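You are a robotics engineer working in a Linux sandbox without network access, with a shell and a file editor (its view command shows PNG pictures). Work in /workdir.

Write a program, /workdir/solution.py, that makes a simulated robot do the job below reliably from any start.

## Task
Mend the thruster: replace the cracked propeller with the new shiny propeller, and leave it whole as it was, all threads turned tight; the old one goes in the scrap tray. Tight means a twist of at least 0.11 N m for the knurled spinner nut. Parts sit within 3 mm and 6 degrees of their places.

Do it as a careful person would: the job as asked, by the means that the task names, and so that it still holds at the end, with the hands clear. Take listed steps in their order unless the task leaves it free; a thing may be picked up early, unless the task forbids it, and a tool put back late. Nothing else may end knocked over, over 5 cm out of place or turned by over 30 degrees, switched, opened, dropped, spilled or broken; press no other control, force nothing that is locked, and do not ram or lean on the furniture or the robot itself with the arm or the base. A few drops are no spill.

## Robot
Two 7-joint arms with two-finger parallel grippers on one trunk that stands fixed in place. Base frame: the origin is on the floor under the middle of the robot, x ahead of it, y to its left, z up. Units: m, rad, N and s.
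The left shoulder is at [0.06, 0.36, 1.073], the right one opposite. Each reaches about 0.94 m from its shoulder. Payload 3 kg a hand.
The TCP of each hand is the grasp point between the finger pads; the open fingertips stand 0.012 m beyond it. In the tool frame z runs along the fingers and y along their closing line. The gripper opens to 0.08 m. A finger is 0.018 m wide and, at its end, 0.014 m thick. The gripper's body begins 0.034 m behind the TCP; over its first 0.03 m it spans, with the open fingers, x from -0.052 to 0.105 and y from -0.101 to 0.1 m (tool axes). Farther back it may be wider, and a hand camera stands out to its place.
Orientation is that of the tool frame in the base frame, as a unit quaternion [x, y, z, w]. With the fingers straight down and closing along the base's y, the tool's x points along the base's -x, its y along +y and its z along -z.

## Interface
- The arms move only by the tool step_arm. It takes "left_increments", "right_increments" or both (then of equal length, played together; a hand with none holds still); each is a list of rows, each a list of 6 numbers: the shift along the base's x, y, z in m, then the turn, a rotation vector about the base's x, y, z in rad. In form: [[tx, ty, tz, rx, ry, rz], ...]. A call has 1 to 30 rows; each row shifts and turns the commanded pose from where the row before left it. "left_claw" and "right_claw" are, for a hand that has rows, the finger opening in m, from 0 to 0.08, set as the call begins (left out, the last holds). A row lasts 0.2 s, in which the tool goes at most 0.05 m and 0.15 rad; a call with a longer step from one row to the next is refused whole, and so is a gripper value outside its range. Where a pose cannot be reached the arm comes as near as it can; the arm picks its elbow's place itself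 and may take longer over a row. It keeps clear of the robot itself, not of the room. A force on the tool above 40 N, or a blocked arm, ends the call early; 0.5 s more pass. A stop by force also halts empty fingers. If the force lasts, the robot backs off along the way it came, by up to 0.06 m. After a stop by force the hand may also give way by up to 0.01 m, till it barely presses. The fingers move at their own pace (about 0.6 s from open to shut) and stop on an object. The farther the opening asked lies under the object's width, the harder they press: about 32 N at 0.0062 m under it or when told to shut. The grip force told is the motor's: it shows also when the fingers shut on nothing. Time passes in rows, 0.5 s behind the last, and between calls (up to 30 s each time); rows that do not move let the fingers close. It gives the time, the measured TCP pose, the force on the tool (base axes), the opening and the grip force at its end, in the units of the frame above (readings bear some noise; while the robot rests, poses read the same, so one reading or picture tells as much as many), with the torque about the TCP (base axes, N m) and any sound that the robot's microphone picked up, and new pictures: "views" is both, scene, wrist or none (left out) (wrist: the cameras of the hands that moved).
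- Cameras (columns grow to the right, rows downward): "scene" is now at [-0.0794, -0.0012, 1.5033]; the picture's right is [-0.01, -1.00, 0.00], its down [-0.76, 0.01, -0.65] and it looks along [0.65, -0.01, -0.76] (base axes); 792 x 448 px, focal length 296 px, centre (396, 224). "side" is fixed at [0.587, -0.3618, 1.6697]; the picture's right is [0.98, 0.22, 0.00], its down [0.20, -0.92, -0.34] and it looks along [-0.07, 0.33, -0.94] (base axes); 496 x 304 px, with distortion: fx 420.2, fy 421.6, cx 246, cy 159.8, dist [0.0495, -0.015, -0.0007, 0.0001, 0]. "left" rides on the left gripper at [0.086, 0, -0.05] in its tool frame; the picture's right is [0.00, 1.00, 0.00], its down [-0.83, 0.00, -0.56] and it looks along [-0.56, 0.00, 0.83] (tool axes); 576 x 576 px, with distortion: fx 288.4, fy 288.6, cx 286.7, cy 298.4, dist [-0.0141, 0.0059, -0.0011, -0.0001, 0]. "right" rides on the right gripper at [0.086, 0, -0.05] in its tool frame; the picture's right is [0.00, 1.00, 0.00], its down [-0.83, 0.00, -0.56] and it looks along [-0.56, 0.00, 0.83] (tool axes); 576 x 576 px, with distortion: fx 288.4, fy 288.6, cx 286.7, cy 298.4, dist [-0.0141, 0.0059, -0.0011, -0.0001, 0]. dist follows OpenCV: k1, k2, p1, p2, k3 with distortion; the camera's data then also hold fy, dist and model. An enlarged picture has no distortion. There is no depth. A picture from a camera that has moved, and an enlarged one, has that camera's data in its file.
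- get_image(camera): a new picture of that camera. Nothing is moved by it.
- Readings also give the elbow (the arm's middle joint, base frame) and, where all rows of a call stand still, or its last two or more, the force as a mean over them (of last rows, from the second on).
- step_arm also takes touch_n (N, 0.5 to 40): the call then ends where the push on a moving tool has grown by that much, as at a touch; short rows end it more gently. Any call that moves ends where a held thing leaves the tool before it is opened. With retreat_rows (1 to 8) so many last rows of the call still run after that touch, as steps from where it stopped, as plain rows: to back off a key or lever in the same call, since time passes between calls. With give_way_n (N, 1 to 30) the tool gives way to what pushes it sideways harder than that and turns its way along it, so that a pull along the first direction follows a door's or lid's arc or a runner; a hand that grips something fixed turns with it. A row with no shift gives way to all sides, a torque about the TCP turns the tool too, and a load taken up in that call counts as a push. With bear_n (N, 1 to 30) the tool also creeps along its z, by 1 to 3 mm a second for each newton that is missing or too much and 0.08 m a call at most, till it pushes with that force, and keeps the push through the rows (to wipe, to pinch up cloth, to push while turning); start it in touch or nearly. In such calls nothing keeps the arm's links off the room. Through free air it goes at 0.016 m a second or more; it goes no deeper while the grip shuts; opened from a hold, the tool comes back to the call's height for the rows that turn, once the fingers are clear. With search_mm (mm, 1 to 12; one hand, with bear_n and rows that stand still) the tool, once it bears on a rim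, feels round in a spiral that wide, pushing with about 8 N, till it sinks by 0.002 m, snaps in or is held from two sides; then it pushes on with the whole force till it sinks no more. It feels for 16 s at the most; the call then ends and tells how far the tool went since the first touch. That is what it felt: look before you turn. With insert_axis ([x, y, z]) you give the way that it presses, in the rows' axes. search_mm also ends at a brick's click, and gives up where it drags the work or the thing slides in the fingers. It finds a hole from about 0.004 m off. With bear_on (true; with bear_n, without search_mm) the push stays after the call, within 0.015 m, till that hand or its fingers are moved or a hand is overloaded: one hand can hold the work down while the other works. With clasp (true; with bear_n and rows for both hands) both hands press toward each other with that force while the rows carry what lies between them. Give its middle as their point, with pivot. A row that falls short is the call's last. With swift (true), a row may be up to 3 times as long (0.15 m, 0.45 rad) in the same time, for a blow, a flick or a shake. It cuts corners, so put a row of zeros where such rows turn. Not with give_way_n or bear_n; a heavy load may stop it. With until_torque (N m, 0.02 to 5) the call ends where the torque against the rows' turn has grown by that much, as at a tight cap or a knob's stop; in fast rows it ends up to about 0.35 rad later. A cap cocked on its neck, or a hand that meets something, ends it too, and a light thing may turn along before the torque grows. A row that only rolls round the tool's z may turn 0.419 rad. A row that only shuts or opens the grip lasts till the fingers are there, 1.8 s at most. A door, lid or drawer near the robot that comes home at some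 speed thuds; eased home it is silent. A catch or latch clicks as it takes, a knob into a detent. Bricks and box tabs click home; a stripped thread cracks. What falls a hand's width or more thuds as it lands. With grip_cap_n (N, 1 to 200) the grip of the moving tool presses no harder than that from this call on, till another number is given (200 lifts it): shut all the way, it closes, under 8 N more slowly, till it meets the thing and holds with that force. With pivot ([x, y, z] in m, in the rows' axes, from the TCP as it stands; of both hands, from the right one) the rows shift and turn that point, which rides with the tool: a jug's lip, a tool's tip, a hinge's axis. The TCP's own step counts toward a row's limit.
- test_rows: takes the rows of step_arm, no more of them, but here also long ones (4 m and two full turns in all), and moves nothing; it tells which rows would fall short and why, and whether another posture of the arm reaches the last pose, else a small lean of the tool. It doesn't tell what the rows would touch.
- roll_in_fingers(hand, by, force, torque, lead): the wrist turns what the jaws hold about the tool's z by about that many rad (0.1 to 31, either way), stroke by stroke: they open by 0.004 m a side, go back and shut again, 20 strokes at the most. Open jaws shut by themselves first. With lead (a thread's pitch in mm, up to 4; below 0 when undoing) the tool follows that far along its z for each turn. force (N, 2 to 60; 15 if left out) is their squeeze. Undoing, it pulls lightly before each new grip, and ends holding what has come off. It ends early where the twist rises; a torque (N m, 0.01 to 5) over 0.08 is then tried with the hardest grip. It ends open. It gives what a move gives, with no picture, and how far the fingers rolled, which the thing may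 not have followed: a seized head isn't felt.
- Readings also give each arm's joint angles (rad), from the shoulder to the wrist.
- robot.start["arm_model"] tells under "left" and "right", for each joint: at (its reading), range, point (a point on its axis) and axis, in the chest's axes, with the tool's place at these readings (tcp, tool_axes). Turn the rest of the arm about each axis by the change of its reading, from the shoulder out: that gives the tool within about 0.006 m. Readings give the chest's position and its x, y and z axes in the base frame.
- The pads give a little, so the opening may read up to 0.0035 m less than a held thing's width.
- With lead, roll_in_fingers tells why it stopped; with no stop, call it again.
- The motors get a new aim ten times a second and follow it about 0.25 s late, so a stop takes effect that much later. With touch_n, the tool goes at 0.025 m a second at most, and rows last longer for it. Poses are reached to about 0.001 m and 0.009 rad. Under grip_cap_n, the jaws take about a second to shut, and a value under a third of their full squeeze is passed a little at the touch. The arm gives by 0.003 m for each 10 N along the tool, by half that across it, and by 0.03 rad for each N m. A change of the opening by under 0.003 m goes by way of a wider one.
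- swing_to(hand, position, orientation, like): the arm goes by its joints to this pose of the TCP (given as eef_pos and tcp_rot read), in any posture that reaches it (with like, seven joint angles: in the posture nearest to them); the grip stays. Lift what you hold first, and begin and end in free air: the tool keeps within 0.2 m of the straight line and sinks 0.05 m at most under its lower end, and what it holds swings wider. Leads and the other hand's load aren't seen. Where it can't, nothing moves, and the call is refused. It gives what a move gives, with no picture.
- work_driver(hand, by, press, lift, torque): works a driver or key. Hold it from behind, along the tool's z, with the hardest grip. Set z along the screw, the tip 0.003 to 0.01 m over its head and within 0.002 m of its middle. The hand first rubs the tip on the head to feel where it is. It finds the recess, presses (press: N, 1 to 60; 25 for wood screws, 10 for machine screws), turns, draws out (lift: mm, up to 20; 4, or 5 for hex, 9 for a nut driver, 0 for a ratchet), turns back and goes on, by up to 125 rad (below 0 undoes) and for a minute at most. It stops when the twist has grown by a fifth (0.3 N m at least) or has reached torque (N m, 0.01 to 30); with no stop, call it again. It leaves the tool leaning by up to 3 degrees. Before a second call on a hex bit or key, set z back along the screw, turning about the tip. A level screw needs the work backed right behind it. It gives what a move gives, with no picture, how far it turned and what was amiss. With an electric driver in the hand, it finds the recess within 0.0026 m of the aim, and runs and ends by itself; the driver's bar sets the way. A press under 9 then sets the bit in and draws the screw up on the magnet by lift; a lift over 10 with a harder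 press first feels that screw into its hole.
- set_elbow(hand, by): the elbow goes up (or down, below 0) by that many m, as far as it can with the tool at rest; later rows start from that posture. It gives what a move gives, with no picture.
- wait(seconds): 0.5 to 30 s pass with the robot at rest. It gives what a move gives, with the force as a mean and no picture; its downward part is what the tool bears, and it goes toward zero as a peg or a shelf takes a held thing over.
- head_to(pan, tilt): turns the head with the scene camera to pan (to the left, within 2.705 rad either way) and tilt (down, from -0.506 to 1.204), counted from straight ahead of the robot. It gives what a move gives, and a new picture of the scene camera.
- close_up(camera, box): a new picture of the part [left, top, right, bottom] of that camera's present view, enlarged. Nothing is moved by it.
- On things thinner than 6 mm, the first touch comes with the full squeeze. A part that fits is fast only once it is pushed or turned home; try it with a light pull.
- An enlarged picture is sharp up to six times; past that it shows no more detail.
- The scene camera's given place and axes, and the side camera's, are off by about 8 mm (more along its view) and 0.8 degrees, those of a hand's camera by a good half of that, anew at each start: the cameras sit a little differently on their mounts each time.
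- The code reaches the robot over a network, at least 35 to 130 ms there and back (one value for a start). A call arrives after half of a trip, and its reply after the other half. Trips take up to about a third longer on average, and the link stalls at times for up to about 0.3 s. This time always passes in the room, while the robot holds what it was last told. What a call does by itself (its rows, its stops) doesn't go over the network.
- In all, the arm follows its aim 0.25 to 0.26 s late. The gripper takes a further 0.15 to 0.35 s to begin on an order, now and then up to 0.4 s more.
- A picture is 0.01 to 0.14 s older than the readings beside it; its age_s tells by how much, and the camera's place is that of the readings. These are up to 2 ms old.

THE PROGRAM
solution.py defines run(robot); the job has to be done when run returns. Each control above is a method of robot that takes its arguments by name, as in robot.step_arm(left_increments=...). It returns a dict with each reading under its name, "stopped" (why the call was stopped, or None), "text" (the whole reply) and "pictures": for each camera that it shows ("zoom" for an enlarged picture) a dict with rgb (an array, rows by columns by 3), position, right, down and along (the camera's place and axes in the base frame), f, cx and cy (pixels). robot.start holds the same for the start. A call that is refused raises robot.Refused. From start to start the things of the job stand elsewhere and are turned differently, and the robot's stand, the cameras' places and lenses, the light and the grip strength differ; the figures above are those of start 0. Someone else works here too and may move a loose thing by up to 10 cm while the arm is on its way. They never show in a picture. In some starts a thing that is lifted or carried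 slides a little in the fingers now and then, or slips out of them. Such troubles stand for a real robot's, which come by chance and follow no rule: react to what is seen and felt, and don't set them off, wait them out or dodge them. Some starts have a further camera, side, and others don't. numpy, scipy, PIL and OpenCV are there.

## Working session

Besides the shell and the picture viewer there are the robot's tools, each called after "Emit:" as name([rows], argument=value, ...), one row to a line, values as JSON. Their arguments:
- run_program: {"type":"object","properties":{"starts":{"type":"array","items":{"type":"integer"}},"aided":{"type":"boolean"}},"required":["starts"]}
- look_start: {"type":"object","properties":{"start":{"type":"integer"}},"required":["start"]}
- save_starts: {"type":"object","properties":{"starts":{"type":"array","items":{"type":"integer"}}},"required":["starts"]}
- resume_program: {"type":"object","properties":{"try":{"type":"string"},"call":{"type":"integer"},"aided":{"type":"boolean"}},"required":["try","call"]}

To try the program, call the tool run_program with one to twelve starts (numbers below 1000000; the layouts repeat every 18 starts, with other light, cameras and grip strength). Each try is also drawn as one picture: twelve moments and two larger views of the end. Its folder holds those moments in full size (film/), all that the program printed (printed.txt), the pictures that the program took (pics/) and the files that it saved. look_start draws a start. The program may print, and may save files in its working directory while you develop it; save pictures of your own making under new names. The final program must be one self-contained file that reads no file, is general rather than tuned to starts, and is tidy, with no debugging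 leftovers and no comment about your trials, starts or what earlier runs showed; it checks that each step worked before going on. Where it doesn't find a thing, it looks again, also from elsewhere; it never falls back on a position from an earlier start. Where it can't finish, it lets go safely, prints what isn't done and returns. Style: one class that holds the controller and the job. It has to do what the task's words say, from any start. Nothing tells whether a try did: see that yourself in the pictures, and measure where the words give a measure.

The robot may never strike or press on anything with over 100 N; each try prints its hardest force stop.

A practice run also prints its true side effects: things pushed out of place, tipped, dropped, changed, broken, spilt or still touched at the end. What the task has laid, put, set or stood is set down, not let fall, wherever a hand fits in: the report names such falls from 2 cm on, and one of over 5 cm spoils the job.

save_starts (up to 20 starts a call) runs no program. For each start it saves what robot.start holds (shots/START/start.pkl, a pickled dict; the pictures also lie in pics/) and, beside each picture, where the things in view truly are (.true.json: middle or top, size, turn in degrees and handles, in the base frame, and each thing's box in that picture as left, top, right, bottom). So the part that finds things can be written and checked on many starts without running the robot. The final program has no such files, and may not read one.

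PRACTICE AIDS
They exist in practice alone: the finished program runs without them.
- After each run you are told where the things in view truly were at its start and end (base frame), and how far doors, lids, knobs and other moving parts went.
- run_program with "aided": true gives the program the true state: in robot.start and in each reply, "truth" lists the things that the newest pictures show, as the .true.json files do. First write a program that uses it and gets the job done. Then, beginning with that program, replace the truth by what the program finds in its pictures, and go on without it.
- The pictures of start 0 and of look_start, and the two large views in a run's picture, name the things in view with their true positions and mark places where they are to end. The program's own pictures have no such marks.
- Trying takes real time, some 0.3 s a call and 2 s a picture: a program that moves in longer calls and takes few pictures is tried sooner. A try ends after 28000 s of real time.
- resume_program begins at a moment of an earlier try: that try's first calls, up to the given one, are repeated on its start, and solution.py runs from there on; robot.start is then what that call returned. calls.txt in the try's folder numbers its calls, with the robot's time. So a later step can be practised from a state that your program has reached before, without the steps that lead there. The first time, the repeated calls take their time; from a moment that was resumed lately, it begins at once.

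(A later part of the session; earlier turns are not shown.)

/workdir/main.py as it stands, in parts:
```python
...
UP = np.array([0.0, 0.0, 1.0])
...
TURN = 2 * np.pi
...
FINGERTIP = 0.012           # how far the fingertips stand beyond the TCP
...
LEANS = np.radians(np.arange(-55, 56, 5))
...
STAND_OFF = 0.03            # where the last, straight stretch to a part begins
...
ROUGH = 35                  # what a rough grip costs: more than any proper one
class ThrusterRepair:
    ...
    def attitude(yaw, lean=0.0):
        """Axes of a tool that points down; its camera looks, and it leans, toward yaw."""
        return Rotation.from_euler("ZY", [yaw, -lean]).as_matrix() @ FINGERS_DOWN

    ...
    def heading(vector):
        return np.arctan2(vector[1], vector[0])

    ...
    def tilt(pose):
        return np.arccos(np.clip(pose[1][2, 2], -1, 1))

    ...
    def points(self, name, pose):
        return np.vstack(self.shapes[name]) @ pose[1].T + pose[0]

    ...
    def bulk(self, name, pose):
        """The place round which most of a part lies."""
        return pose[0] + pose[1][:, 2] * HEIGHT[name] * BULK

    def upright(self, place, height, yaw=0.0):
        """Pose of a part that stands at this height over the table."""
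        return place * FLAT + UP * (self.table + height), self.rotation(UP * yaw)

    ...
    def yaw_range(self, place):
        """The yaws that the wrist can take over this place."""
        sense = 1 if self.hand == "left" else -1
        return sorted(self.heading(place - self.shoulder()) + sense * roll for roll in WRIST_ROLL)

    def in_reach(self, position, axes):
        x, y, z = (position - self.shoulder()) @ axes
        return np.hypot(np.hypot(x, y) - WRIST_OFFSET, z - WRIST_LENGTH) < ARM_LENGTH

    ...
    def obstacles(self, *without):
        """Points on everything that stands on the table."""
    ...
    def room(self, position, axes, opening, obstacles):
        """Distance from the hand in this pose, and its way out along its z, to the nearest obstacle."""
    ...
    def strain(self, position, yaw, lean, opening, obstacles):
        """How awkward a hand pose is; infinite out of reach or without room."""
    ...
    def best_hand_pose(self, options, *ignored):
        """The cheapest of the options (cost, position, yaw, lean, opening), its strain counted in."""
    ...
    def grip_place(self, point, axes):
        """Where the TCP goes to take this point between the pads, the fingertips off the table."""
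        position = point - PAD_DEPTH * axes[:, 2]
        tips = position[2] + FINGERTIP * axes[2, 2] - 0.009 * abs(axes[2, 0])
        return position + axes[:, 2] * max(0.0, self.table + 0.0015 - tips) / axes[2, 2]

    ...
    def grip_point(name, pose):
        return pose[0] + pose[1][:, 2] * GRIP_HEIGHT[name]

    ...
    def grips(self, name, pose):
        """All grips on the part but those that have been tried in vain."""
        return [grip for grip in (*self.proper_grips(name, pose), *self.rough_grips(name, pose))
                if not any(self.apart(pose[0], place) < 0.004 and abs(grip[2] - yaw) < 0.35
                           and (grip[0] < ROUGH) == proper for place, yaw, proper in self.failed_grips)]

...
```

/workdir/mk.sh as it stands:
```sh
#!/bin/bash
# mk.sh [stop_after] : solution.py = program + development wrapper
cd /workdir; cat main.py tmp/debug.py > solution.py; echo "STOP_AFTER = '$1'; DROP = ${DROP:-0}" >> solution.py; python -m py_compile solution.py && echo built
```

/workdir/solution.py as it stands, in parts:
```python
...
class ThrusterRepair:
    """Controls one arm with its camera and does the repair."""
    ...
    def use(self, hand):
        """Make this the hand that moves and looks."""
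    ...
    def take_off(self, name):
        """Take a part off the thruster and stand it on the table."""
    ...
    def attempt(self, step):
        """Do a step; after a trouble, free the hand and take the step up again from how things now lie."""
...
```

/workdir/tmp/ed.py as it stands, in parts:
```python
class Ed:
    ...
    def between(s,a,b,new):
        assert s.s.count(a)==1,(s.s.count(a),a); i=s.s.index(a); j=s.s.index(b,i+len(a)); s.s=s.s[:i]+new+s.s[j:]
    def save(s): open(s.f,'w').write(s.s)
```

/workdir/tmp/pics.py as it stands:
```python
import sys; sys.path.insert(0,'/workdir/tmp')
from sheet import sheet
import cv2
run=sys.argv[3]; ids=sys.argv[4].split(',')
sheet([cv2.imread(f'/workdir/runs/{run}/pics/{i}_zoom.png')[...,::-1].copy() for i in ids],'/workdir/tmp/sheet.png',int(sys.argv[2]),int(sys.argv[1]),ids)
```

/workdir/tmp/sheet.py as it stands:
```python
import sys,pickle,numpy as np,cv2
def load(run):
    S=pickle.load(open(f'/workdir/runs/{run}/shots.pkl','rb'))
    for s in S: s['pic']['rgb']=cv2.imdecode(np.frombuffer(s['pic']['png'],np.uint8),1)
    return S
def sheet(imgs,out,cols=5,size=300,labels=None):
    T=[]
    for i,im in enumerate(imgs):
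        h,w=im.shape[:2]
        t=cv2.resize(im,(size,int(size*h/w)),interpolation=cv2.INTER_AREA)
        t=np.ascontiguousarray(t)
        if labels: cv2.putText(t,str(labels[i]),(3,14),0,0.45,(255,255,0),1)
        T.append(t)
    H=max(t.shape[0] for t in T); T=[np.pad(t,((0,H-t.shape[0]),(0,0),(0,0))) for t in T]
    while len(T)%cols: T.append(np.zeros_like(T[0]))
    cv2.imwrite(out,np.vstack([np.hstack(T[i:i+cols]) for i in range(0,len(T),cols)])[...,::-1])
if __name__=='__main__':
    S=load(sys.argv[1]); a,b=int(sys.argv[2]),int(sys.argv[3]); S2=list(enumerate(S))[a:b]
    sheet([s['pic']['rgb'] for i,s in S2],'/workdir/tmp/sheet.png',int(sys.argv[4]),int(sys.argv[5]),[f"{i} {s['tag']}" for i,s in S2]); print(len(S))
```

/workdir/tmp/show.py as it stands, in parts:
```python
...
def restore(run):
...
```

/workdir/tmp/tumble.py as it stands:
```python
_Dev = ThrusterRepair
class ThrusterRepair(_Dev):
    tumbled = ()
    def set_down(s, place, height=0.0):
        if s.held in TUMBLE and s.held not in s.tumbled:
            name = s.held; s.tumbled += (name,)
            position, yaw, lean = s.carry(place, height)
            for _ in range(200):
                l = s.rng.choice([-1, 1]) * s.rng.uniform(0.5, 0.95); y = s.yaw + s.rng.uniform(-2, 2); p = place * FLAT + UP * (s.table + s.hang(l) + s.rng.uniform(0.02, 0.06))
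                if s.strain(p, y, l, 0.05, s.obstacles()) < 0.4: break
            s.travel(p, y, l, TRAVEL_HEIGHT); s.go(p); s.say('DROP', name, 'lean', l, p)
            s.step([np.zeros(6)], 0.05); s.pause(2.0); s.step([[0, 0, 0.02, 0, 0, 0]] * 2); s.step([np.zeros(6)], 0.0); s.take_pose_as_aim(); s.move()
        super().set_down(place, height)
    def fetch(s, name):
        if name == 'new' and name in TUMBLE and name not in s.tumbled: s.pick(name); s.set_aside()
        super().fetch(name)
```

```bash
cd /workdir; cat > tmp/an68.py <<'EOF'
import sys; sys.path.insert(0,'/workdir/tmp')
from show import *
np.set_printoptions(suppress=True,precision=4,linewidth=160)
j,D=restore('032_start68')
print(j.hand,j.table,j.axis,{k:(p[0],round(np.degrees(j.tilt(p)))) for k,p in j.poses.items()})
print(D['T'].get('leaflet'))
L=j.leaflet; print(len(L),L.min(0),L.max(0)); 
lo=L[L[:,2]<j.table+0.005]; hi=L[L[:,2]>L[:,2].max()-0.005]; print(lo[[0,-1]],hi[[0,-1]])
j.failed_grips=[]
pose=j.poses['nut']; G=j.grips('nut',pose); obs=j.obstacles('nut')
R=[]
for c,p,y,l,o in G:
    ax=j.attitude(y,l); low,high=j.yaw_range(p)
    if low<=y<=high and j.in_reach(p,ax) and j.in_reach(p-STAND_OFF*ax[:,2],ax):
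        R.append((j.room(p,ax,o,obs),j.room(p,ax,o,L),j.room(p,ax,o,obs[len(L):]),c,np.degrees(y),np.degrees(l)))
R=np.array(R); print(len(G),len(R)); print(R[np.argsort(-R[:,0])[:8]]); print(R[np.argsort(-R[:,2])[:8]]); print(R[np.argsort(-R[:,1])[:8]])
EOF
python tmp/an68.py
```

```text
right 0.7404999999999999 [0.6715 0.0357 0.    ] {'guard': (array([ 0.5689, -0.0451,  0.7412]), 2), 'old': (array([0.6715, 0.0361, 0.7885]), 0), 'nut': (array([0.7348, 0.0045, 0.7522]), 93), 'tray': (array([0.5219, 0.0832, 0.741 ]), 0), 'new': (array([ 0.7015, -0.1106,  0.739 ]), 0)}
{'name': 'thruster leaflet', 'centre': [0.779, 0.168, 0.873], 'size': [0.42, 0.193, 0.265], 'yaw': -42.0, 'tilt': 0, 'foot_top_z': [0.74, 1.005]}
1170 [ 0.5295 -0.0457  0.7405] [0.9823 0.3818 1.0305]
[[ 0.8713 -0.0457  0.7405]
 [ 0.5295  0.2561  0.7405]] [[0.9823 0.0801 1.0305]
 [0.6405 0.3818 1.0305]]
2389 451
[[  0.0013   0.0046   0.0013  38.8204 180.       0.    ]
 [  0.0007   0.0036   0.0007  39.5463 110.      20.    ]
 [  0.0005   0.0005   0.0024  39.8652 -60.     -30.    ]
 [  0.0004   0.0004   0.0022  40.2143 -60.     -40.    ]
 [  0.0003   0.0046   0.0003  39.2365 100.      10.    ]
 [  0.       0.       0.      37.9023 130.     -10.    ]
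 [  0.       0.       0.      37.9671 120.     -10.    ]
 [  0.       0.       0.      39.5161 120.     -20.    ]]
[[  0.       0.       0.0038  39.4514 130.      20.    ]
 [  0.       0.       0.0027  38.9291 140.      10.    ]
 [  0.       0.       0.0027  39.1023 130.      10.    ]
 [  0.0005   0.0005   0.0024  39.8652 -60.     -30.    ]
 [  0.       0.       0.0023  39.5161 -60.     -20.    ]
 [  0.       0.       0.0023  39.5161 120.      20.    ]
 [  0.0004   0.0004   0.0022  40.2143 -60.     -40.    ]
 [  0.       0.       0.0019  38.728  150.      10.    ]]
[[ 0.      0.0375  0.     39.2087 30.     10.    ]
 [ 0.      0.0375  0.     39.2035 40.     10.    ]
 [ 0.      0.0375  0.     39.1415 50.     10.    ]
 [ 0.      0.0375  0.     39.0163 60.     10.    ]
 [ 0.      0.037   0.     17.1292 50.9619  5.    ]
 [ 0.      0.0363  0.     39.1511 70.     10.    ]
 [ 0.      0.0362  0.     18.89   42.3675  5.    ]
 [ 0.      0.0353  0.     15.316  59.5562  5.    ]]
```

View /workdir/runs/032_start68/film.png

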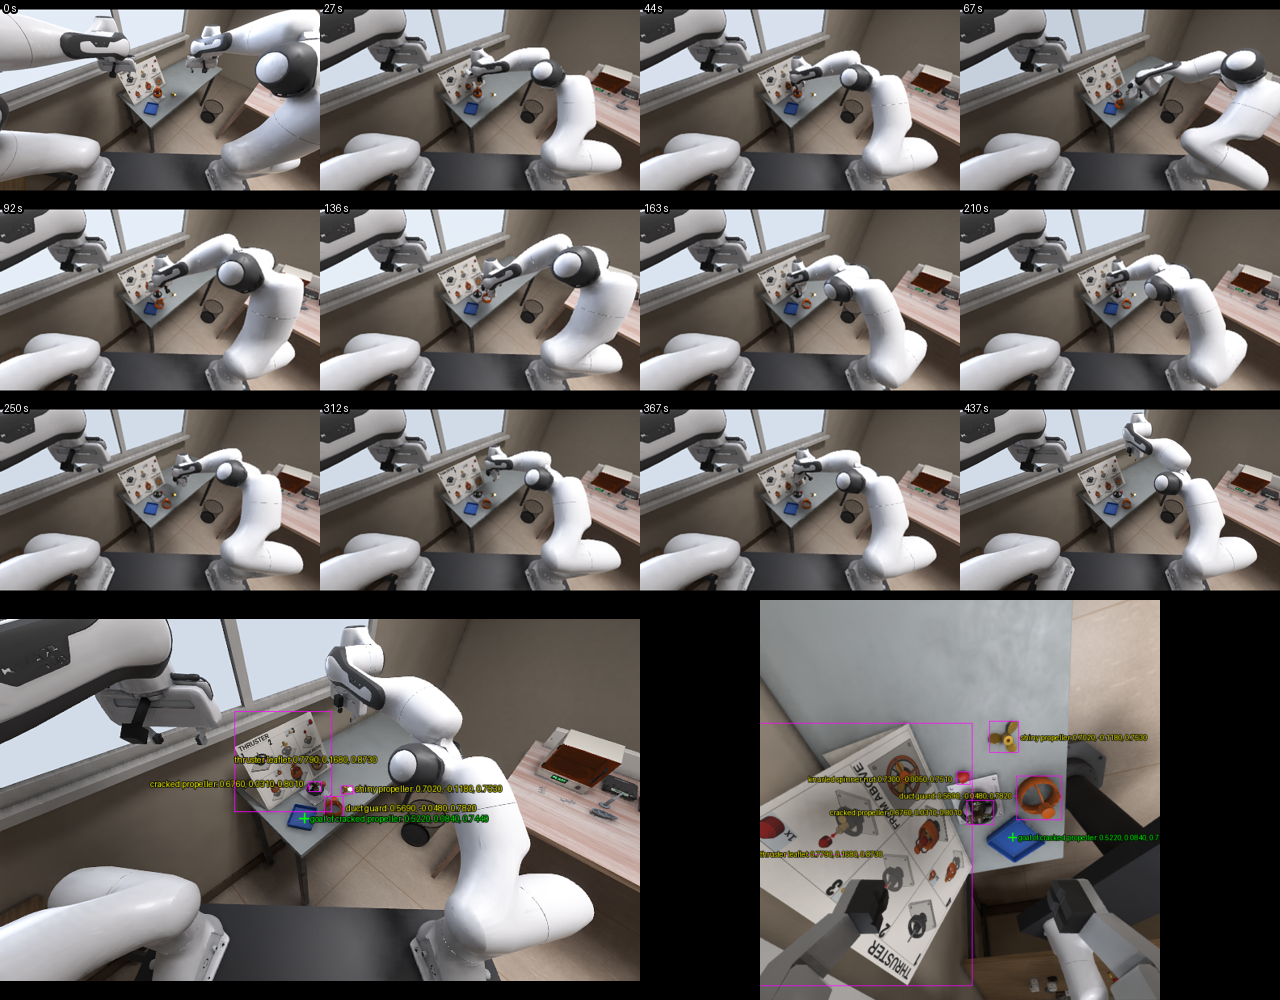

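```bash
cd /workdir; grep -n -E "APPROACH|TROUBLE|DROP|TIP|STEP|GRIP|SPOT" runs/032_start60/log.txt | sed -n 1,200p | awk 'NR>14' | cut -c1-200 | head -40
```

```text
102: 135.3 STEP <lambda> table 0.7403 axis [0.63584206 0.00030467 0.        ]
168: 234.0 SPOT nut [ 0.773 -0.268  0.   ]
173: 239.4 GRIP nut [-0.   0.  13.5] [-0. -0. -1.]
179: 247.6 STEP scrap_old_propeller table 0.7403 axis [0.63630296 0.00033898 0.        ]
191: 259.5 APPROACH old tilt 0 yaw 40 lean 0 open 32 proper
199: 270.8 GRIP old [ 0.6 -0.  27.2] [-0.01  0.   -1.  ]
204: 274.4 GRIP old [ 0.6  0.  27.2] [-0.01 -0.   -1.  ]
217: 295.3 TIP(3s) old [34, 35] 0.80 [0.484  0.0505 0.7441] tilt 0 yaw -35 err [-0.1  0.2  0.1] dyaw 0 ttilt 0
218: 295.3 STEP fit_new_propeller table 0.7403 axis [0.63630296 0.00033898 0.        ]
222: 304.5 APPROACH new tilt 0 yaw 110 lean 0 open 32 proper
233: 320.2 GRIP new [-0.4  0.  27.2] [ 0. -0. -1.]
234: 320.2 SPOT new [ 0.517 -0.068  0.   ]
239: 323.2 GRIP new [-0.4  0.  27.2] [ 0. -0. -1.]
243: 328.3 DROP new lean 0.6360909300916046 [ 0.51675487 -0.0684752   0.82386056]
248: 337.6 TROUBLE the new propeller slipped out of the fingers
253: 344.6 TIP(0s) new [42, 43] 0.00 [ 0.5206 -0.0734  0.7384] tilt 0 yaw 0 err [ -0.  -64.   -3.6] dyaw 26 ttilt 157
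260: 359.1 TIP(3s) new [46, 47] 0.78 [ 0.5176 -0.0134  0.7671] tilt 156 yaw 96 err [-0.7  0.6  0.2] dyaw 2 ttilt 157
264: 368.8 TIP(3s) new [48, 49] 0.33 [ 0.7579 -0.1326  0.7604] tilt 96 yaw 138 err [ 225.7 -129.     4. ] dyaw 44 ttilt 157
268: 377.7 TIP(3s) new [50, 51] 0.29 [ 0.683  -0.1504  0.7465] tilt 69 yaw -87 err [ 174.2 -138.2   -3.7] dyaw 59 ttilt 157
275: 398.1 TIP(3s) new [54, 55] 0.85 [ 0.5179 -0.0136  0.7677] tilt 157 yaw 96 err [-0.8  0.4  0.7] dyaw 2 ttilt 157
276: 398.1 APPROACH new tilt 157 yaw 30 lean 0 open 49 ROUGH
285: 415.4 GRIP new [  3.  -10.9   0.9] [-0.3   0.25  0.92]
286: 415.4 SPOT new [ 0.517 -0.068  0.   ]
296: 426.3 TROUBLE the new propeller did not come down on its place
297: 426.3 SPOT new [ 0.605 -0.18   0.   ]
305: 432.1 SPOT new [ 0.697 -0.268  0.   ]
322: 450.7 TIP(3s) new [68, 69] 0.91 [ 0.6623 -0.247   0.7617] tilt 123 yaw -39 err [-1.3 -0.   1.6] dyaw -5 ttilt 123
323: 450.7 APPROACH new tilt 123 yaw -51 lean -45 open 32 proper
333: 473.1 GRIP new [20.7 -0.  13.8] [-0.98  0.   -0.2 ]
334: 473.1 SPOT new [ 0.797 -0.216  0.   ]
339: 481.1 GRIP new [20.7 -0.  13.8] [-0.98  0.   -0.2 ]
348: 494.9 APPROACH new tilt 0 yaw 10 lean 0 open 32 proper
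358: 509.3 GRIP new [-0.2  0.  27.3] [ 0. -0. -1.]
363: 514.6 GRIP new [-0.2  0.  27.3] [ 0. -0. -1.]
374: 524.9 GRIP new [-0.2 -0.  27.3] [ 0.  0. -1.]
378: 527.8 STEP refit_nut table 0.7403 axis [0.63630296 0.00033898 0.        ]
383: 535.4 APPROACH nut tilt 0 yaw 60 lean 0 open 38 proper
393: 550.9 GRIP nut [-0.1 -0.  13.4] [-0.  0. -1.]
398: 555.7 GRIP nut [-0.1  0.  13.4] [-0. -0. -1.]
493: 676.5 STEP refit_guard table 0.7403 axis [0.6365353  0.00016267 0.        ]
```

```bash
cd /workdir; grep -E "tray" runs/032_start60/log.txt | cut -c1-160 | head; cat > tmp/an60.py <<'EOF'
import sys; sys.path.insert(0,'/workdir/tmp')
from show import *
np.set_printoptions(suppress=True,precision=4,linewidth=160)
j,D=restore('032_start60')
F=D['fits']
new=[f for f in F if f[1]=='new' and f[2]==[54,55] and f[0].startswith('TIP')][0][4]
tray=[f for f in F if f[1]=='tray' and f[3]>0.6 and max(f[2])<50][-1][4]
guard=[f for f in F if f[1]=='guard' and f[3]>0.6 and max(f[2])>54]
print(tray[0], np.degrees(j.heading(tray[1][:,0])), {k:p[0] for k,p in j.poses.items()})
j.poses['new']=new; j.poses['tray']=tray; j.poses['nut']=j.upright(np.array([0.773,-0.268,0]),0); j.poses['guard']=guard[0][4] if guard else j.poses['guard']; print(j.poses['guard'][0])
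j.poses['old']=j.upright(np.array([0.484,0.0505,0]),0.004)
j.failed_grips=[]; j.yaw=0.5
G=j.grips('new',new); obs=j.obstacles('new'); T=j.points('tray',tray)
R=[]
for c,p,y,l,o in G:
    s=j.strain(p,y,l,o,obs)
    if s<np.inf:
        ax=j.attitude(y,l); x,yy,z=((T-p)@ax).T
        R.append((c+s,np.degrees(y),np.degrees(l),o,((abs(x)<0.0105)&(abs(yy)<o/2)&(z<FINGERTIP)).sum(), j.room(p,ax,o,obs)))
R=np.array(R); R=R[np.argsort(R[:,0])]; print(R[:12]); print(R[R[:,4]==0][:8])
EOF
python tmp/an60.py; python tmp/pics.py 500 3 032_start60 $(ls runs/032_start60/pics | grep zoom.png | sed 's/_zoom.png//' | sed -n '55,60p' | paste -sd,)
```

```text
   0.0 UPR(0s) tray [0] 0.91 [0.4848 0.0362 0.7192] tilt 0 yaw 130 err [ -0.2 -12.8 -20.8] dyaw 0 ttilt 0
  33.5 UPR(0s) tray [3, 4] 1.00 [0.4832 0.0479 0.7429] tilt 0 yaw 131 err [-1.8 -1.1  2.9] dyaw 1 ttilt 0
 256.6 UPR(0s) tray [26, 27] 0.95 [0.4839 0.0491 0.7401] tilt 0 yaw 130 err [-1.1  0.2  0.1] dyaw 0 ttilt 0
 289.8 UPR(0s) tray [32, 33] 0.95 [0.4841 0.049  0.7412] tilt 1 yaw 131 err [-0.9  0.1  1.2] dyaw 1 ttilt 0
 422.3 UPR(0s) tray [60] 0.35 [ 0.4036 -0.1112  0.7403] tilt 0 yaw 45 err [-85.4  26.8 -68.7] dyaw -40 ttilt 41
 723.6 UPR(0s) tray [97, 98] 0.00 [0.4841 0.049  0.7403] tilt 0 yaw 0 err [-203.9  381.    -5.7] dyaw 85 ttilt 43
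 750.6 TROUBLE the scrap tray is nowhere to be seen
 758.2 UPR(0s) tray [107, 108] 0.00 [0.4841 0.049  0.7403] tilt 0 yaw 0 err [-203.9  381.    -5.7] dyaw 85 ttilt 43
 785.2 TROUBLE the scrap tray is nowhere to be seen
 792.8 UPR(0s) tray [117, 118] 0.00 [0.4841 0.049  0.7403] tilt 0 yaw 0 err [-203.9  381.    -5.7] dyaw 85 ttilt 43
[0.4841 0.049  0.7412] 130.5043559743807 {'guard': array([ 0.6368, -0.0002,  0.7805]), 'old': array([0.484 , 0.0505, 0.7441]), 'nut': array([0.6365, 0.0002, 0.8143]), 'tray': array([0.4841, 0.049 , 0.7403]), 'new': array([0.636 , 0.0003, 0.7883])}
[ 0.7205 -0.1478  0.7403]
[[ 39.8188  10.       0.       0.0545   6.       0.006 ]
 [ 39.9853  -0.       0.       0.0563   6.       0.0065]
 [ 39.9948 190.       0.       0.0545   6.       0.0043]
 [ 40.1509  10.     -10.       0.0545   5.       0.0064]
 [ 40.1532 180.       0.       0.0563   6.       0.0043]
 [ 40.2717  10.      10.       0.0545   6.       0.0034]
 [ 40.3269  20.       0.       0.0584   5.       0.0025]
 [ 40.352   -0.      10.       0.0563   7.       0.0061]
 [ 40.376   30.       0.       0.0486   5.       0.0067]
 [ 40.3804  -0.     -10.       0.0563   6.       0.0053]
 [ 40.3819 190.     -10.       0.0545   6.       0.0034]
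 [ 40.4301 180.     -10.       0.0563   7.       0.0061]]
[[ 40.5416 130.      10.       0.0567   0.       0.0025]
 [ 40.624  -50.     -10.       0.0567   0.       0.0025]
 [ 40.9079 130.      20.       0.0567   0.       0.0021]
 [ 40.9901 -50.     -20.       0.0567   0.       0.0021]]
```

View /workdir/tmp/sheet.png

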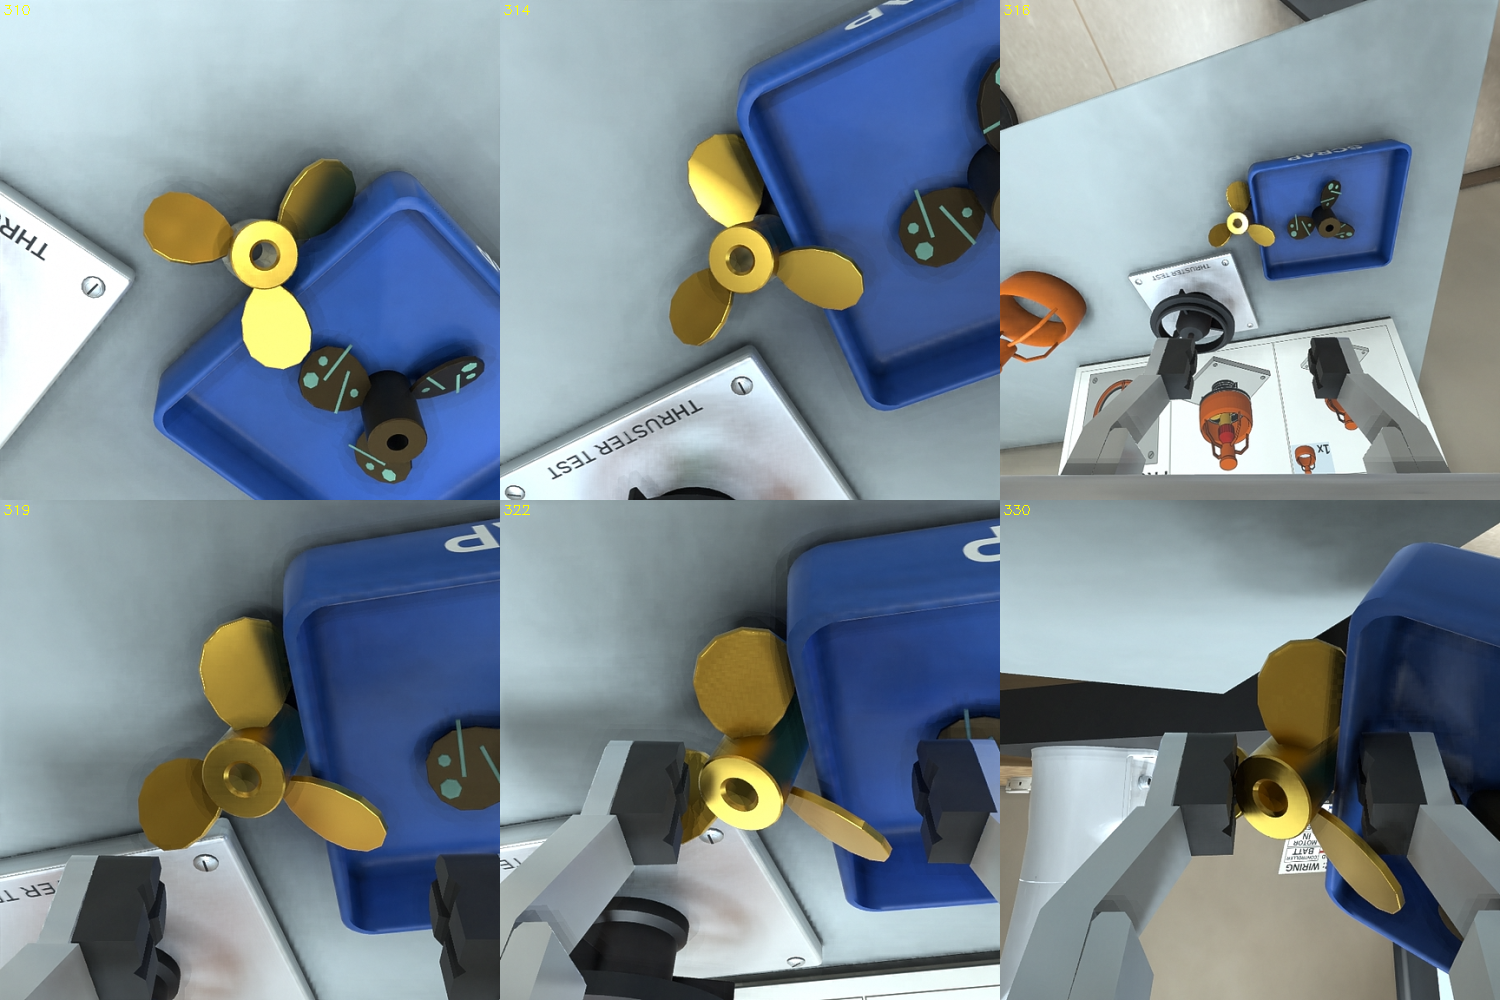

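```bash
cd /workdir; cp main.py tmp/main_v032.py; cat > tmp/e1.py <<'EOF'
import sys; sys.path.insert(0,'/workdir/tmp')
from ed import Ed
e=Ed()
e('''STAND_OFF = 0.03 ''','''CLEARANCE = 0.002           # the least room round the hand
STAND_OFF = 0.03 ''')
e('''    def strain(self, position, yaw, lean, opening, obstacles):''','''    def strain(self, position, yaw, lean, opening, obstacles, clearance=CLEARANCE):''')
e('''        if room < 0.002:
            return np.inf''','''        if room < clearance:
            return np.inf''')
e('''    def best_hand_pose(self, options, *ignored):''','''    def best_hand_pose(self, options, *ignored, clearance=CLEARANCE):''')
e('''            cost += self.strain(*hand_pose, obstacles)''','''            cost += self.strain(*hand_pose, obstacles, clearance)''')
e.between('''    def rough_grips(self, name, pose):''','''    def grips(self, name, pose):''','''    @staticmethod
    def in_line_with_pads(points, position, axes):
        """Where along the closing line the pads would meet these points."""
        x, y, z = ((points - position) @ axes).T
        return y[(abs(x) < 0.0105) & (z < FINGERTIP + 0.0015)]

    def rough_grips(self, name, pose):
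        """Grips any way across the part, good enough to lift it out of a tight place; none takes the tray along."""
        points, rim = self.points(name, pose), self.points("tray", self.poses["tray"])
        centre = self.grip_point(name, pose) if name == "guard" else self.bulk(name, pose)
        for yaw in np.arange(-TURN, TURN, TURN / 36):
            for lean in LEANS[1::2]:
                axes = self.attitude(yaw, lean)
                for higher in (0.0, 0.004):
                    position = self.grip_place(centre + UP * higher, axes)
                    across = self.in_line_with_pads(points, position, axes)
                    if len(across) == 0 or np.ptp(across) > 0.07:
                        continue
                    position, opening = position + axes[:, 1] * (across.max() + across.min()) / 2, np.ptp(across) + 0.01
                    if all(abs(self.in_line_with_pads(rim, position, axes)) > opening / 2):
                        yield ROUGH + 100 * np.ptp(across) + 2 * abs(lean) + 300 * higher, position, yaw, lean, opening

''')
e('''            if not hand_pose:
                raise RuntimeError(f"there is no room for the hand''','''            if not hand_pose:
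                cost, *hand_pose = self.best_hand_pose(grips, name, clearance=CLEARANCE / 10)
            if not hand_pose:
                raise RuntimeError(f"there is no room for the hand''')
e.save()
EOF
cat tmp/ed.py; python tmp/e1.py; diff tmp/main_v032.py main.py; python tmp/an60.py
```

```text
class Ed:
    def __init__(s,f='/workdir/main.py'): s.f=f; s.s=open(f).read()
    def __call__(s,a,b):
        assert s.s.count(a)==1,(s.s.count(a),a)
        s.s=s.s.replace(a,b)
    def between(s,a,b,new):
        assert s.s.count(a)==1,(s.s.count(a),a); i=s.s.index(a); j=s.s.index(b,i+len(a)); s.s=s.s[:i]+new+s.s[j:]
    def save(s): open(s.f,'w').write(s.s)
62a63
> CLEARANCE = 0.002           # the least room round the hand
303c304
<     def strain(self, position, yaw, lean, opening, obstacles):
---
>     def strain(self, position, yaw, lean, opening, obstacles, clearance=CLEARANCE):
310c311
<         if room < 0.002:
---
>         if room < clearance:
314c315
<     def best_hand_pose(self, options, *ignored):
---
>     def best_hand_pose(self, options, *ignored, clearance=CLEARANCE):
320c321
<             cost += self.strain(*hand_pose, obstacles)
---
>             cost += self.strain(*hand_pose, obstacles, clearance)
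881a883,888
>     @staticmethod
>     def in_line_with_pads(points, position, axes):
>         """Where along the closing line the pads would meet these points."""
>         x, y, z = ((points - position) @ axes).T
>         return y[(abs(x) < 0.0105) & (z < FINGERTIP + 0.0015)]
> 
883,884c890,891
<         """Grips any way across the part, good enough to lift it out of a tight place."""
<         points = self.points(name, pose)
---
>         """Grips any way across the part, good enough to lift it out of a tight place; none takes the tray along."""
>         points, rim = self.points(name, pose), self.points("tray", self.poses["tray"])
891,896c898,903
<                     x, y, z = ((points - position) @ axes).T
<                     across = y[(abs(x) < 0.0105) & (z < FINGERTIP + 0.0015)]
<                     if len(across) and np.ptp(across) < 0.07:
<                         yield (ROUGH + 100 * np.ptp(across) + 2 * abs(lean) + 300 * higher,
<                                position + axes[:, 1] * (across.max() + across.min()) / 2, yaw, lean,
<                                np.ptp(across) + 0.01)
---
>                     across = self.in_line_with_pads(points, position, axes)
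>                     if len(across) == 0 or np.ptp(across) > 0.07:
>                         continue
>                     position, opening = position + axes[:, 1] * (across.max() + across.min()) / 2, np.ptp(across) + 0.01
>                     if all(abs(self.in_line_with_pads(rim, position, axes)) > opening / 2):
>                         yield ROUGH + 100 * np.ptp(across) + 2 * abs(lean) + 300 * higher, position, yaw, lean, opening
948a956,957
>             if not hand_pose:
>                 cost, *hand_pose = self.best_hand_pose(grips, name, clearance=CLEARANCE / 10)
[0.4841 0.049  0.7412] 130.5043559743807 {'guard': array([ 0.6368, -0.0002,  0.7805]), 'old': array([0.484 , 0.0505, 0.7441]), 'nut': array([0.6365, 0.0002, 0.8143]), 'tray': array([0.4841, 0.049 , 0.7403]), 'new': array([0.636 , 0.0003, 0.7883])}
[ 0.7205 -0.1478  0.7403]
[[ 40.5416 130.      10.       0.0567   0.       0.0025]
 [ 40.624  -50.     -10.       0.0567   0.       0.0025]
 [ 40.9079 130.      20.       0.0567   0.       0.0021]
 [ 40.9901 -50.     -20.       0.0567   0.       0.0021]]
[[ 40.5416 130.      10.       0.0567   0.       0.0025]
 [ 40.624  -50.     -10.       0.0567   0.       0.0025]
 [ 40.9079 130.      20.       0.0567   0.       0.0021]
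 [ 40.9901 -50.     -20.       0.0567   0.       0.0021]]
```

```bash
cd /workdir; tail -3 runs/032_start60/solution.py; ./mk.sh; cat tmp/tumble.py >> solution.py; echo "TUMBLE=('new','guard')" >> solution.py; python -m py_compile solution.py
```

```text
        if name == 'new' and name in TUMBLE and name not in s.tumbled: s.pick(name); s.set_aside()
        super().fetch(name)
TUMBLE=('new','guard')
built
```

Emit:
run_program(starts=[60,68], aided=true)

```text
start 60: the program ran to its end; ended at 592 s after 448 calls; force stops 0; side effects: none; picture: runs/033_start60/film.png
truly, at the start (base frame, m): shiny propeller middle [0.582, -0.11, 0.753], turned -25.0 degrees; knurled spinner nut middle [0.636, 0.0, 0.825], turned -45.0 degrees; duct guard middle [0.636, 0.0, 0.823], turned -45.0 degrees; cracked propeller middle [0.641, -0.004, 0.801], turned -45.0 degrees; scrap tray top [0.485, 0.049, 0.744], turned -50.0 degrees; thruster leaflet middle [0.76, 0.12, 0.873], turned -46.0 degrees; scrap tray middle [0.485, 0.049, 0.752], turned -50.0 degrees
truly, at the end (base frame, m): shiny propeller middle [0.641, -0.004, 0.801], turned -45.0 degrees; knurled spinner nut middle [0.636, 0.0, 0.825], turned -159.0 degrees; duct guard middle [0.636, 0.0, 0.823], turned -45.0 degrees; cracked propeller middle [0.489, 0.045, 0.757], turned -34.0 degrees; scrap tray top [0.485, 0.049, 0.744], turned -50.0 degrees; scrap tray middle [0.485, 0.049, 0.752], turned -50.0 degrees; thruster leaflet middle [0.76, 0.12, 0.873], turned -46.0 degrees
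Trouble: the guard slipped out of the fingers
Trouble: the new propeller slipped out of the fingers
The thruster is mended.

start 68: the program ran to its end; ended at 739 s after 563 calls; force stops 0; side effects: none; picture: runs/033_start68/film.png
truly, at the start (base frame, m): shiny propeller middle [0.702, -0.117, 0.753], turned -85.0 degrees; knurled spinner nut middle [0.672, 0.035, 0.825], turned -45.0 degrees; duct guard middle [0.672, 0.035, 0.823], turned -45.0 degrees; cracked propeller middle [0.676, 0.031, 0.801], turned -45.0 degrees; scrap tray top [0.523, 0.083, 0.744], turned -12.0 degrees; scrap tray middle [0.523, 0.083, 0.752], turned -12.0 degrees; thruster leaflet middle [0.779, 0.168, 0.873], turned -42.0 degrees
truly, at the end (base frame, m): shiny propeller middle [0.673, 0.042, 0.801], turned 76.0 degrees; knurled spinner nut middle [0.672, 0.035, 0.825], turned -141.0 degrees; duct guard middle [0.672, 0.035, 0.823], turned -45.0 degrees; cracked propeller middle [0.525, 0.08, 0.757], turned -58.0 degrees; scrap tray top [0.523, 0.084, 0.744], turned -12.0 degrees; scrap tray middle [0.523, 0.084, 0.752], turned -12.0 degrees; thruster leaflet middle [0.779, 0.168, 0.873], turned -42.0 degrees
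Trouble: the guard slipped out of the fingers
Trouble: the guard slipped out of the fingers
Trouble: the cracked propeller slipped out of the fingers
Trouble: the new propeller slipped out of the fingers
Looking from where the arm is: the arm did not arrive: fell short
Looking from where the arm is: the arm did not arrive: fell short
Looking from where the arm is: the arm did not arrive: fell short
Looking from where the arm is: the arm did not arrive: fell short
Trouble: the arm did not arrive: fell short
The thruster is mended.
```

```bash
cd /workdir; cat tmp/sum.sh; for s in 60 68; do grep -E "APPROACH|TROUBLE|DROP" runs/033_start$s/log.txt | cut -c1-130; echo; done
```

```text
#!/bin/bash
for d in /workdir/runs/$1*; do echo -n "== ${d##*_}: "; sed -n '/TROUBLE/,$p' $d/log.txt | grep -E "(TIP|UPR)|APPROACH|TROUBLE" | awk '/APPROACH/{if($5>3||$9!=0||$12!="proper")print $3 " " L[$3] " l" $9 " " substr($12,1,1); next} /TROUBLE/{$1=$2=""; print "!" $0; next} {match($0,/ tilt [0-9]+/); t=substr($0,RSTART+5,RLENGTH-5); match($0,/\] [01]\.[0-9]+/); L[$3]=substr($0,RSTART+2,4) t "/" $NF}' | sed -E 's/ out of the fingers//; s/the //g' | tr '\n' ';' | sed -E 's/ +/ /g' | cut -c1-${2:-600}; echo; done
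  32.8 APPROACH guard tilt 0 yaw 120 lean 0 open 40 proper
  54.8 DROP guard lean 0.7797751769606831 [ 0.72060098 -0.14847567  0.88524457]
  64.3 TROUBLE the guard slipped out of the fingers
  84.6 APPROACH guard tilt 0 yaw 70 lean 0 open 40 proper
 243.3 APPROACH old tilt 0 yaw 40 lean 0 open 32 proper
 289.5 APPROACH new tilt 0 yaw 110 lean 0 open 32 proper
 314.4 DROP new lean -0.8863025699126663 [ 0.51660098 -0.06847567  0.80506682]
 323.7 TROUBLE the new propeller slipped out of the fingers
 346.9 APPROACH new tilt 0 yaw 100 lean 0 open 32 proper
 388.5 APPROACH nut tilt 0 yaw 90 lean 0 open 38 proper
 539.1 APPROACH guard tilt 0 yaw 100 lean 0 open 40 proper

  31.4 APPROACH guard tilt 0 yaw 120 lean 0 open 40 proper
  51.4 DROP guard lean 0.8332991181613199 [ 0.56841325 -0.0451236   0.8589687 ]
  60.6 TROUBLE the guard slipped out of the fingers
 103.2 APPROACH guard tilt 23 yaw 119 lean 25 open 40 proper
 130.1 TROUBLE the guard slipped out of the fingers
 142.3 APPROACH guard tilt 0 yaw 120 lean 0 open 40 proper
 287.9 APPROACH old tilt 0 yaw 40 lean 0 open 32 proper
 306.2 TROUBLE the cracked propeller slipped out of the fingers
 333.4 APPROACH old tilt 0 yaw 130 lean 0 open 32 proper
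 383.7 APPROACH new tilt 0 yaw 60 lean 0 open 32 proper
 409.0 DROP new lean 0.6674427451687719 [ 0.76841325 -0.1131236   0.80663781]
 418.0 TROUBLE the new propeller slipped out of the fingers
 425.9 APPROACH new tilt 0 yaw 40 lean 0 open 32 proper
 462.4 APPROACH new tilt 1 yaw 20 lean 15 open 32 proper
 464.7 TROUBLE the arm did not arrive: fell short
 473.9 APPROACH new tilt 0 yaw 50 lean 15 open 32 proper
 505.2 APPROACH new tilt 0 yaw 110 lean 0 open 32 proper
 544.5 APPROACH nut tilt 0 yaw 100 lean 0 open 38 proper
 687.9 APPROACH guard tilt 0 yaw 120 lean 0 open 40 proper
```

```bash
cd /workdir; ls tmp | tr '\n' ' '; echo; grep -n "" runs/032_start60/calls.txt | awk '{print}' | sed -n 280,300p | cut -c1-140; ls shots | tr '\n' ' '
```

```text
an60.py an68.py base.py collect.py debug.py e1.py e2.py e21.py e22.py e23.py e3.py e4.py e5.py ed.py ev.py ev2.py ev3.py fitlib.py geo.npy geo.py geo2.py ims.pkl load.py m1.png m2.png main_v020.py main_v024.py main_v029.py main_v032.py maps.py mont.py off.py pics.py reach.py scenes0.png scenes1.png scenes2.png sheet.png sheet.py show.py sl.py st.py stats.py sum.py sum.sh t1.py tl.sh tp.py tr2.py tray.py tumble.py wb.py 
280:280 407.0 s step_arm
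281:281 408.6 s wait
282:282 408.6 s close_up
283:283 410.6 s step_arm
284:284 412.1 s wait
285:285 412.2 s close_up
286:286 413.0 s step_arm
287:287 413.7 s step_arm
288:288 415.4 s step_arm
289:289 416.7 s step_arm
290:290 421.2 s step_arm
291:291 422.3 s wait
292:292 422.3 s close_up
293:293 422.6 s close_up
294:294 423.4 s step_arm
295:295 425.2 s step_arm
296:296 426.3 s wait
297:297 426.3 s close_up
298:298 427.9 s step_arm
299:299 428.9 s wait
300:300 429.0 s close_up
0 1 10 11 12 13 14 15 16 17 2 3 4 5 6 7 8 9 
```

```bash
cd /workdir; sed -n 232,252p runs/032_start60/calls.txt; sed -n 243,252p runs/032_start60/log.txt | cut -c1-170; grep -n TROUBLE runs/032_start68/log.txt | head -3; T=$(grep TROUBLE runs/032_start68/log.txt | sed -n 3p | awk '{print $1}'); grep -n " $T " runs/032_start68/calls.txt; python - <<'EOF'
import pickle
S=pickle.load(open('/workdir/shots/6/start.pkl','rb')); print(S.keys())
EOF
```

```text
232 337.6 s wait
233 338.5 s step_arm
234 340.1 s step_arm
235 341.1 s wait
236 341.1 s close_up
237 343.5 s step_arm
238 344.6 s wait
239 344.6 s close_up
240 348.0 s step_arm
241 349.4 s step_arm
242 350.4 s wait
243 350.5 s close_up
244 351.6 s step_arm
245 352.7 s wait
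246 352.7 s close_up
247 354.6 s step_arm
248 355.6 s wait
249 355.7 s close_up
250 358.1 s step_arm
251 359.1 s wait
252 359.2 s close_up
 328.3 DROP new lean 0.6360909300916046 [ 0.51675487 -0.0684752   0.82386056]
 329.4  m1 [ 0.5166 -0.068   0.8233] y-230 F [ 0 -1  0] M -0.02 w 0.0502   
 332.9  m2 [ 0.5168 -0.0692  0.8632] y-230 F [-1 -1 -1] M -0.01 w 0.0502   
 334.3  m1 [ 0.5169 -0.069   0.8633] y-230 F [0 0 0] M 0.02 w 0.0   
 335.0  m1 [ 0.5168 -0.0689  0.8634] y-230 F [-1  1  0] M -0.05 w 0.0   
 337.6 TROUBLE the new propeller slipped out of the fingers
 338.5  m2 [ 0.5303 -0.0849  0.892 ] y-230 F [0 0 0] M -0.02 w 0.0   
 340.1  m5 [ 0.5212 -0.0736  0.8913] y-230 F [0 0 0] M -0.01 w 0.0794   
 343.5  m9 [ 0.5204 -0.073   0.8914] y62 F [1 0 0] M 0.02 w 0.0794   
 344.6 UPR(0s) new [42, 43] 0.00 [ 0.5206 -0.0734  0.7384] tilt 0 yaw 0 err [ -0.  -64.   -3.6] dyaw 26 ttilt 157
68:  67.0 TROUBLE the guard slipped out of the fingers
188: 252.1 TROUBLE the nut slipped out of the fingers
210: 288.9 TROUBLE there is no room for the hand at the nut
201:201 288.9 s wait
202:202 288.9 s close_up
dict_keys(['stopped', 'text', 'time', 'left_eef_pos', 'left_tcp_rot', 'left_contact_force', 'left_moment', 'left_gripper_width', 'left_grasp_force', 'left_joint angles', 'left_elbow', 'right_eef_pos', 'right_tcp_rot', 'right_contact_force', 'right_moment', 'right_gripper_width', 'right_grasp_force', 'right_joint angles', 'right_elbow', 'chest position', 'chest axes', 'head pan, tilt', 'pictures', 'arm_model'])
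```

```bash
cd /workdir; cat > tmp/mkres.py <<'EOF'
import sys,base64,zlib,subprocess; sys.path.insert(0,'/workdir/tmp')
from show import *
which=sys.argv[1]
j,D=restore('032_start'+which); S=dict(D['state']); S['failed_grips']=[]; F=D['fits']
if which=='60':
    P=S['poses']; P['tray']=[f for f in F if f[1]=='tray' and f[3]>0.6 and max(f[2])<50][-1][4]
    P['guard']=[f for f in F if f[1]=='guard' and f[3]>0.6 and max(f[2])>54][0][4]
    P['nut']=j.upright(np.array([0.773,-0.268,0]),0); P['old']=j.upright(np.array([0.484,0.0505,0]),0.004); P['new']=j.upright(np.array([0.52,-0.073,0]),0)
    steps='[s.fit_new_propeller, s.is_scrapped]'
else:
    steps='[lambda: s.take_off("nut")]'
cast=[v for v in D['views'] if v['on_hand']][-1]['cast']
am=pickle.load(open('/workdir/shots/6/start.pkl','rb'))['arm_model']
blob=base64.b64encode(zlib.compress(pickle.dumps((S,cast,am)))).decode()
subprocess.run('./mk.sh',shell=True,cwd='/workdir')
open('/workdir/solution.py','a').write(f'''
import base64,zlib
_S,_cast,_am=pickle.loads(zlib.decompress(base64.b64decode("{blob}")))
class Proxy:
    def __init__(p,r):
        p.r=r; p.start=dict(r.wait(seconds=0.5),arm_model=_am); p.start['pictures']={{c:r.get_image(camera=c)['pictures'][c] for c in ('scene','left','right')}}
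    def __getattr__(p,k): return getattr(p.r,k)
def run(robot):
    s=ThrusterRepair(Proxy(robot))
    for k,v in _S.items(): setattr(s,k,v)
    s.use(s.hand); s.eye['cast']=_cast
    for step in {steps}:
        print(s.attempt(step))
''')
EOF
python tmp/mkres.py 60; ls -la solution.py
```

```text
built
-rw-r--r-- 1 agent agent 291730 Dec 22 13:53 solution.py
```

Emit:
resume_program(try="032_start60", call=233, aided=true)

```text
start 60: the program ran to its end; ended at 525 s after 150 calls; force stops 0; side effects: none; picture: runs/034_start60/film.png
truly, at the start (base frame, m): shiny propeller middle [0.582, -0.11, 0.753], turned -25.0 degrees; knurled spinner nut middle [0.636, 0.0, 0.825], turned -45.0 degrees; duct guard middle [0.636, 0.0, 0.823], turned -45.0 degrees; cracked propeller middle [0.641, -0.004, 0.801], turned -45.0 degrees; scrap tray top [0.485, 0.049, 0.744], turned -50.0 degrees; thruster leaflet middle [0.76, 0.12, 0.873], turned -46.0 degrees; scrap tray middle [0.485, 0.049, 0.752], turned -50.0 degrees
truly, at the end (base frame, m): shiny propeller middle [0.631, -0.002, 0.801], turned -164.0 degrees; knurled spinner nut middle [0.773, -0.269, 0.751], turned -157.0 degrees; duct guard middle [0.721, -0.149, 0.782], turned -125.0 degrees; cracked propeller middle [0.486, 0.05, 0.757], turned -36.0 degrees; scrap tray top [0.479, 0.056, 0.744], turned -53.0 degrees; scrap tray middle [0.479, 0.056, 0.752], turned -53.0 degrees; thruster leaflet middle [0.76, 0.12, 0.873], turned -46.0 degrees
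True
True
```

```bash
cd /workdir; grep -E "APPROACH|TROUBLE|DROP|TIP|GRIP" runs/034_start60/log.txt | cut -c1-150; python tmp/mkres.py 68
```

```text
 345.8 TIP(0s) new [0, 1] 0.00 [ 0.52   -0.073   0.7403] tilt 0 yaw 0 err [ -0.6 -63.6  -1.7] dyaw 26 ttilt 157
 360.5 TIP(3s) new [4, 5] 0.78 [ 0.5175 -0.0136  0.7673] tilt 156 yaw 96 err [-1.   0.5  0.4] dyaw 2 ttilt 157
 370.1 TIP(2s) new [6, 7] 0.27 [ 0.7571 -0.1393  0.7729] tilt 106 yaw 27 err [ 224.2 -132.2   14.4] dyaw 53 ttilt 157
 388.3 TIP(2s) new [10, 11] 0.85 [ 0.5176 -0.0135  0.7674] tilt 157 yaw 96 err [-1.   0.5  0.4] dyaw 2 ttilt 157
 388.3 APPROACH new tilt 157 yaw 130 lean 10 open 57 ROUGH
 410.6 GRIP new [ 0.8 -3.4  1. ] [-0.02 -0.33  0.94]
 436.3 TIP(3s) new [18, 19] 1.00 [ 0.7987 -0.2095  0.7617] tilt 123 yaw 23 err [-0.9  0.1  1.6] dyaw -23 ttilt 123
 436.3 APPROACH new tilt 123 yaw -80 lean -45 open 32 proper
 456.1 GRIP new [21.  0. 14.] [-0.98 -0.   -0.2 ]
 475.4 APPROACH new tilt 0 yaw 10 lean 0 open 32 proper
 492.2 GRIP new [ 0.3 -0.  27.6] [ 0.01  0.   -1.  ]
 496.8 GRIP new [ 0.3  0.  27.6] [ 0.01 -0.   -1.  ]
 509.4 GRIP new [ 0.3 -0.  27.6] [ 0.01  0.   -1.  ]
 524.9 TIP(3s) old [35, 36] 0.84 [0.481  0.0539 0.7442] tilt 1 yaw 84 err [-0.3  0.5  0.2] dyaw -0 ttilt 0
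built
```

Emit:
resume_program(try="032_start68", call=202, aided=true)

```text
start 68: the program ran to its end; ended at 341 s after 45 calls; force stops 0; side effects: none; picture: runs/035_start68/film.png
truly, at the start (base frame, m): shiny propeller middle [0.702, -0.117, 0.753], turned -85.0 degrees; knurled spinner nut middle [0.672, 0.035, 0.825], turned -45.0 degrees; duct guard middle [0.672, 0.035, 0.823], turned -45.0 degrees; cracked propeller middle [0.676, 0.031, 0.801], turned -45.0 degrees; scrap tray top [0.523, 0.083, 0.744], turned -12.0 degrees; scrap tray middle [0.523, 0.083, 0.752], turned -12.0 degrees; thruster leaflet middle [0.779, 0.168, 0.873], turned -42.0 degrees
truly, at the end (base frame, m): shiny propeller middle [0.702, -0.118, 0.753], turned -86.0 degrees; knurled spinner nut middle [0.744, -0.172, 0.751], turned -120.0 degrees; duct guard middle [0.569, -0.048, 0.782], turned -34.0 degrees; cracked propeller middle [0.676, 0.031, 0.801], turned -45.0 degrees; scrap tray top [0.522, 0.084, 0.744], turned -12.0 degrees; thruster leaflet middle [0.779, 0.168, 0.873], turned -42.0 degrees; scrap tray middle [0.522, 0.084, 0.752], turned -12.0 degrees
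True
```

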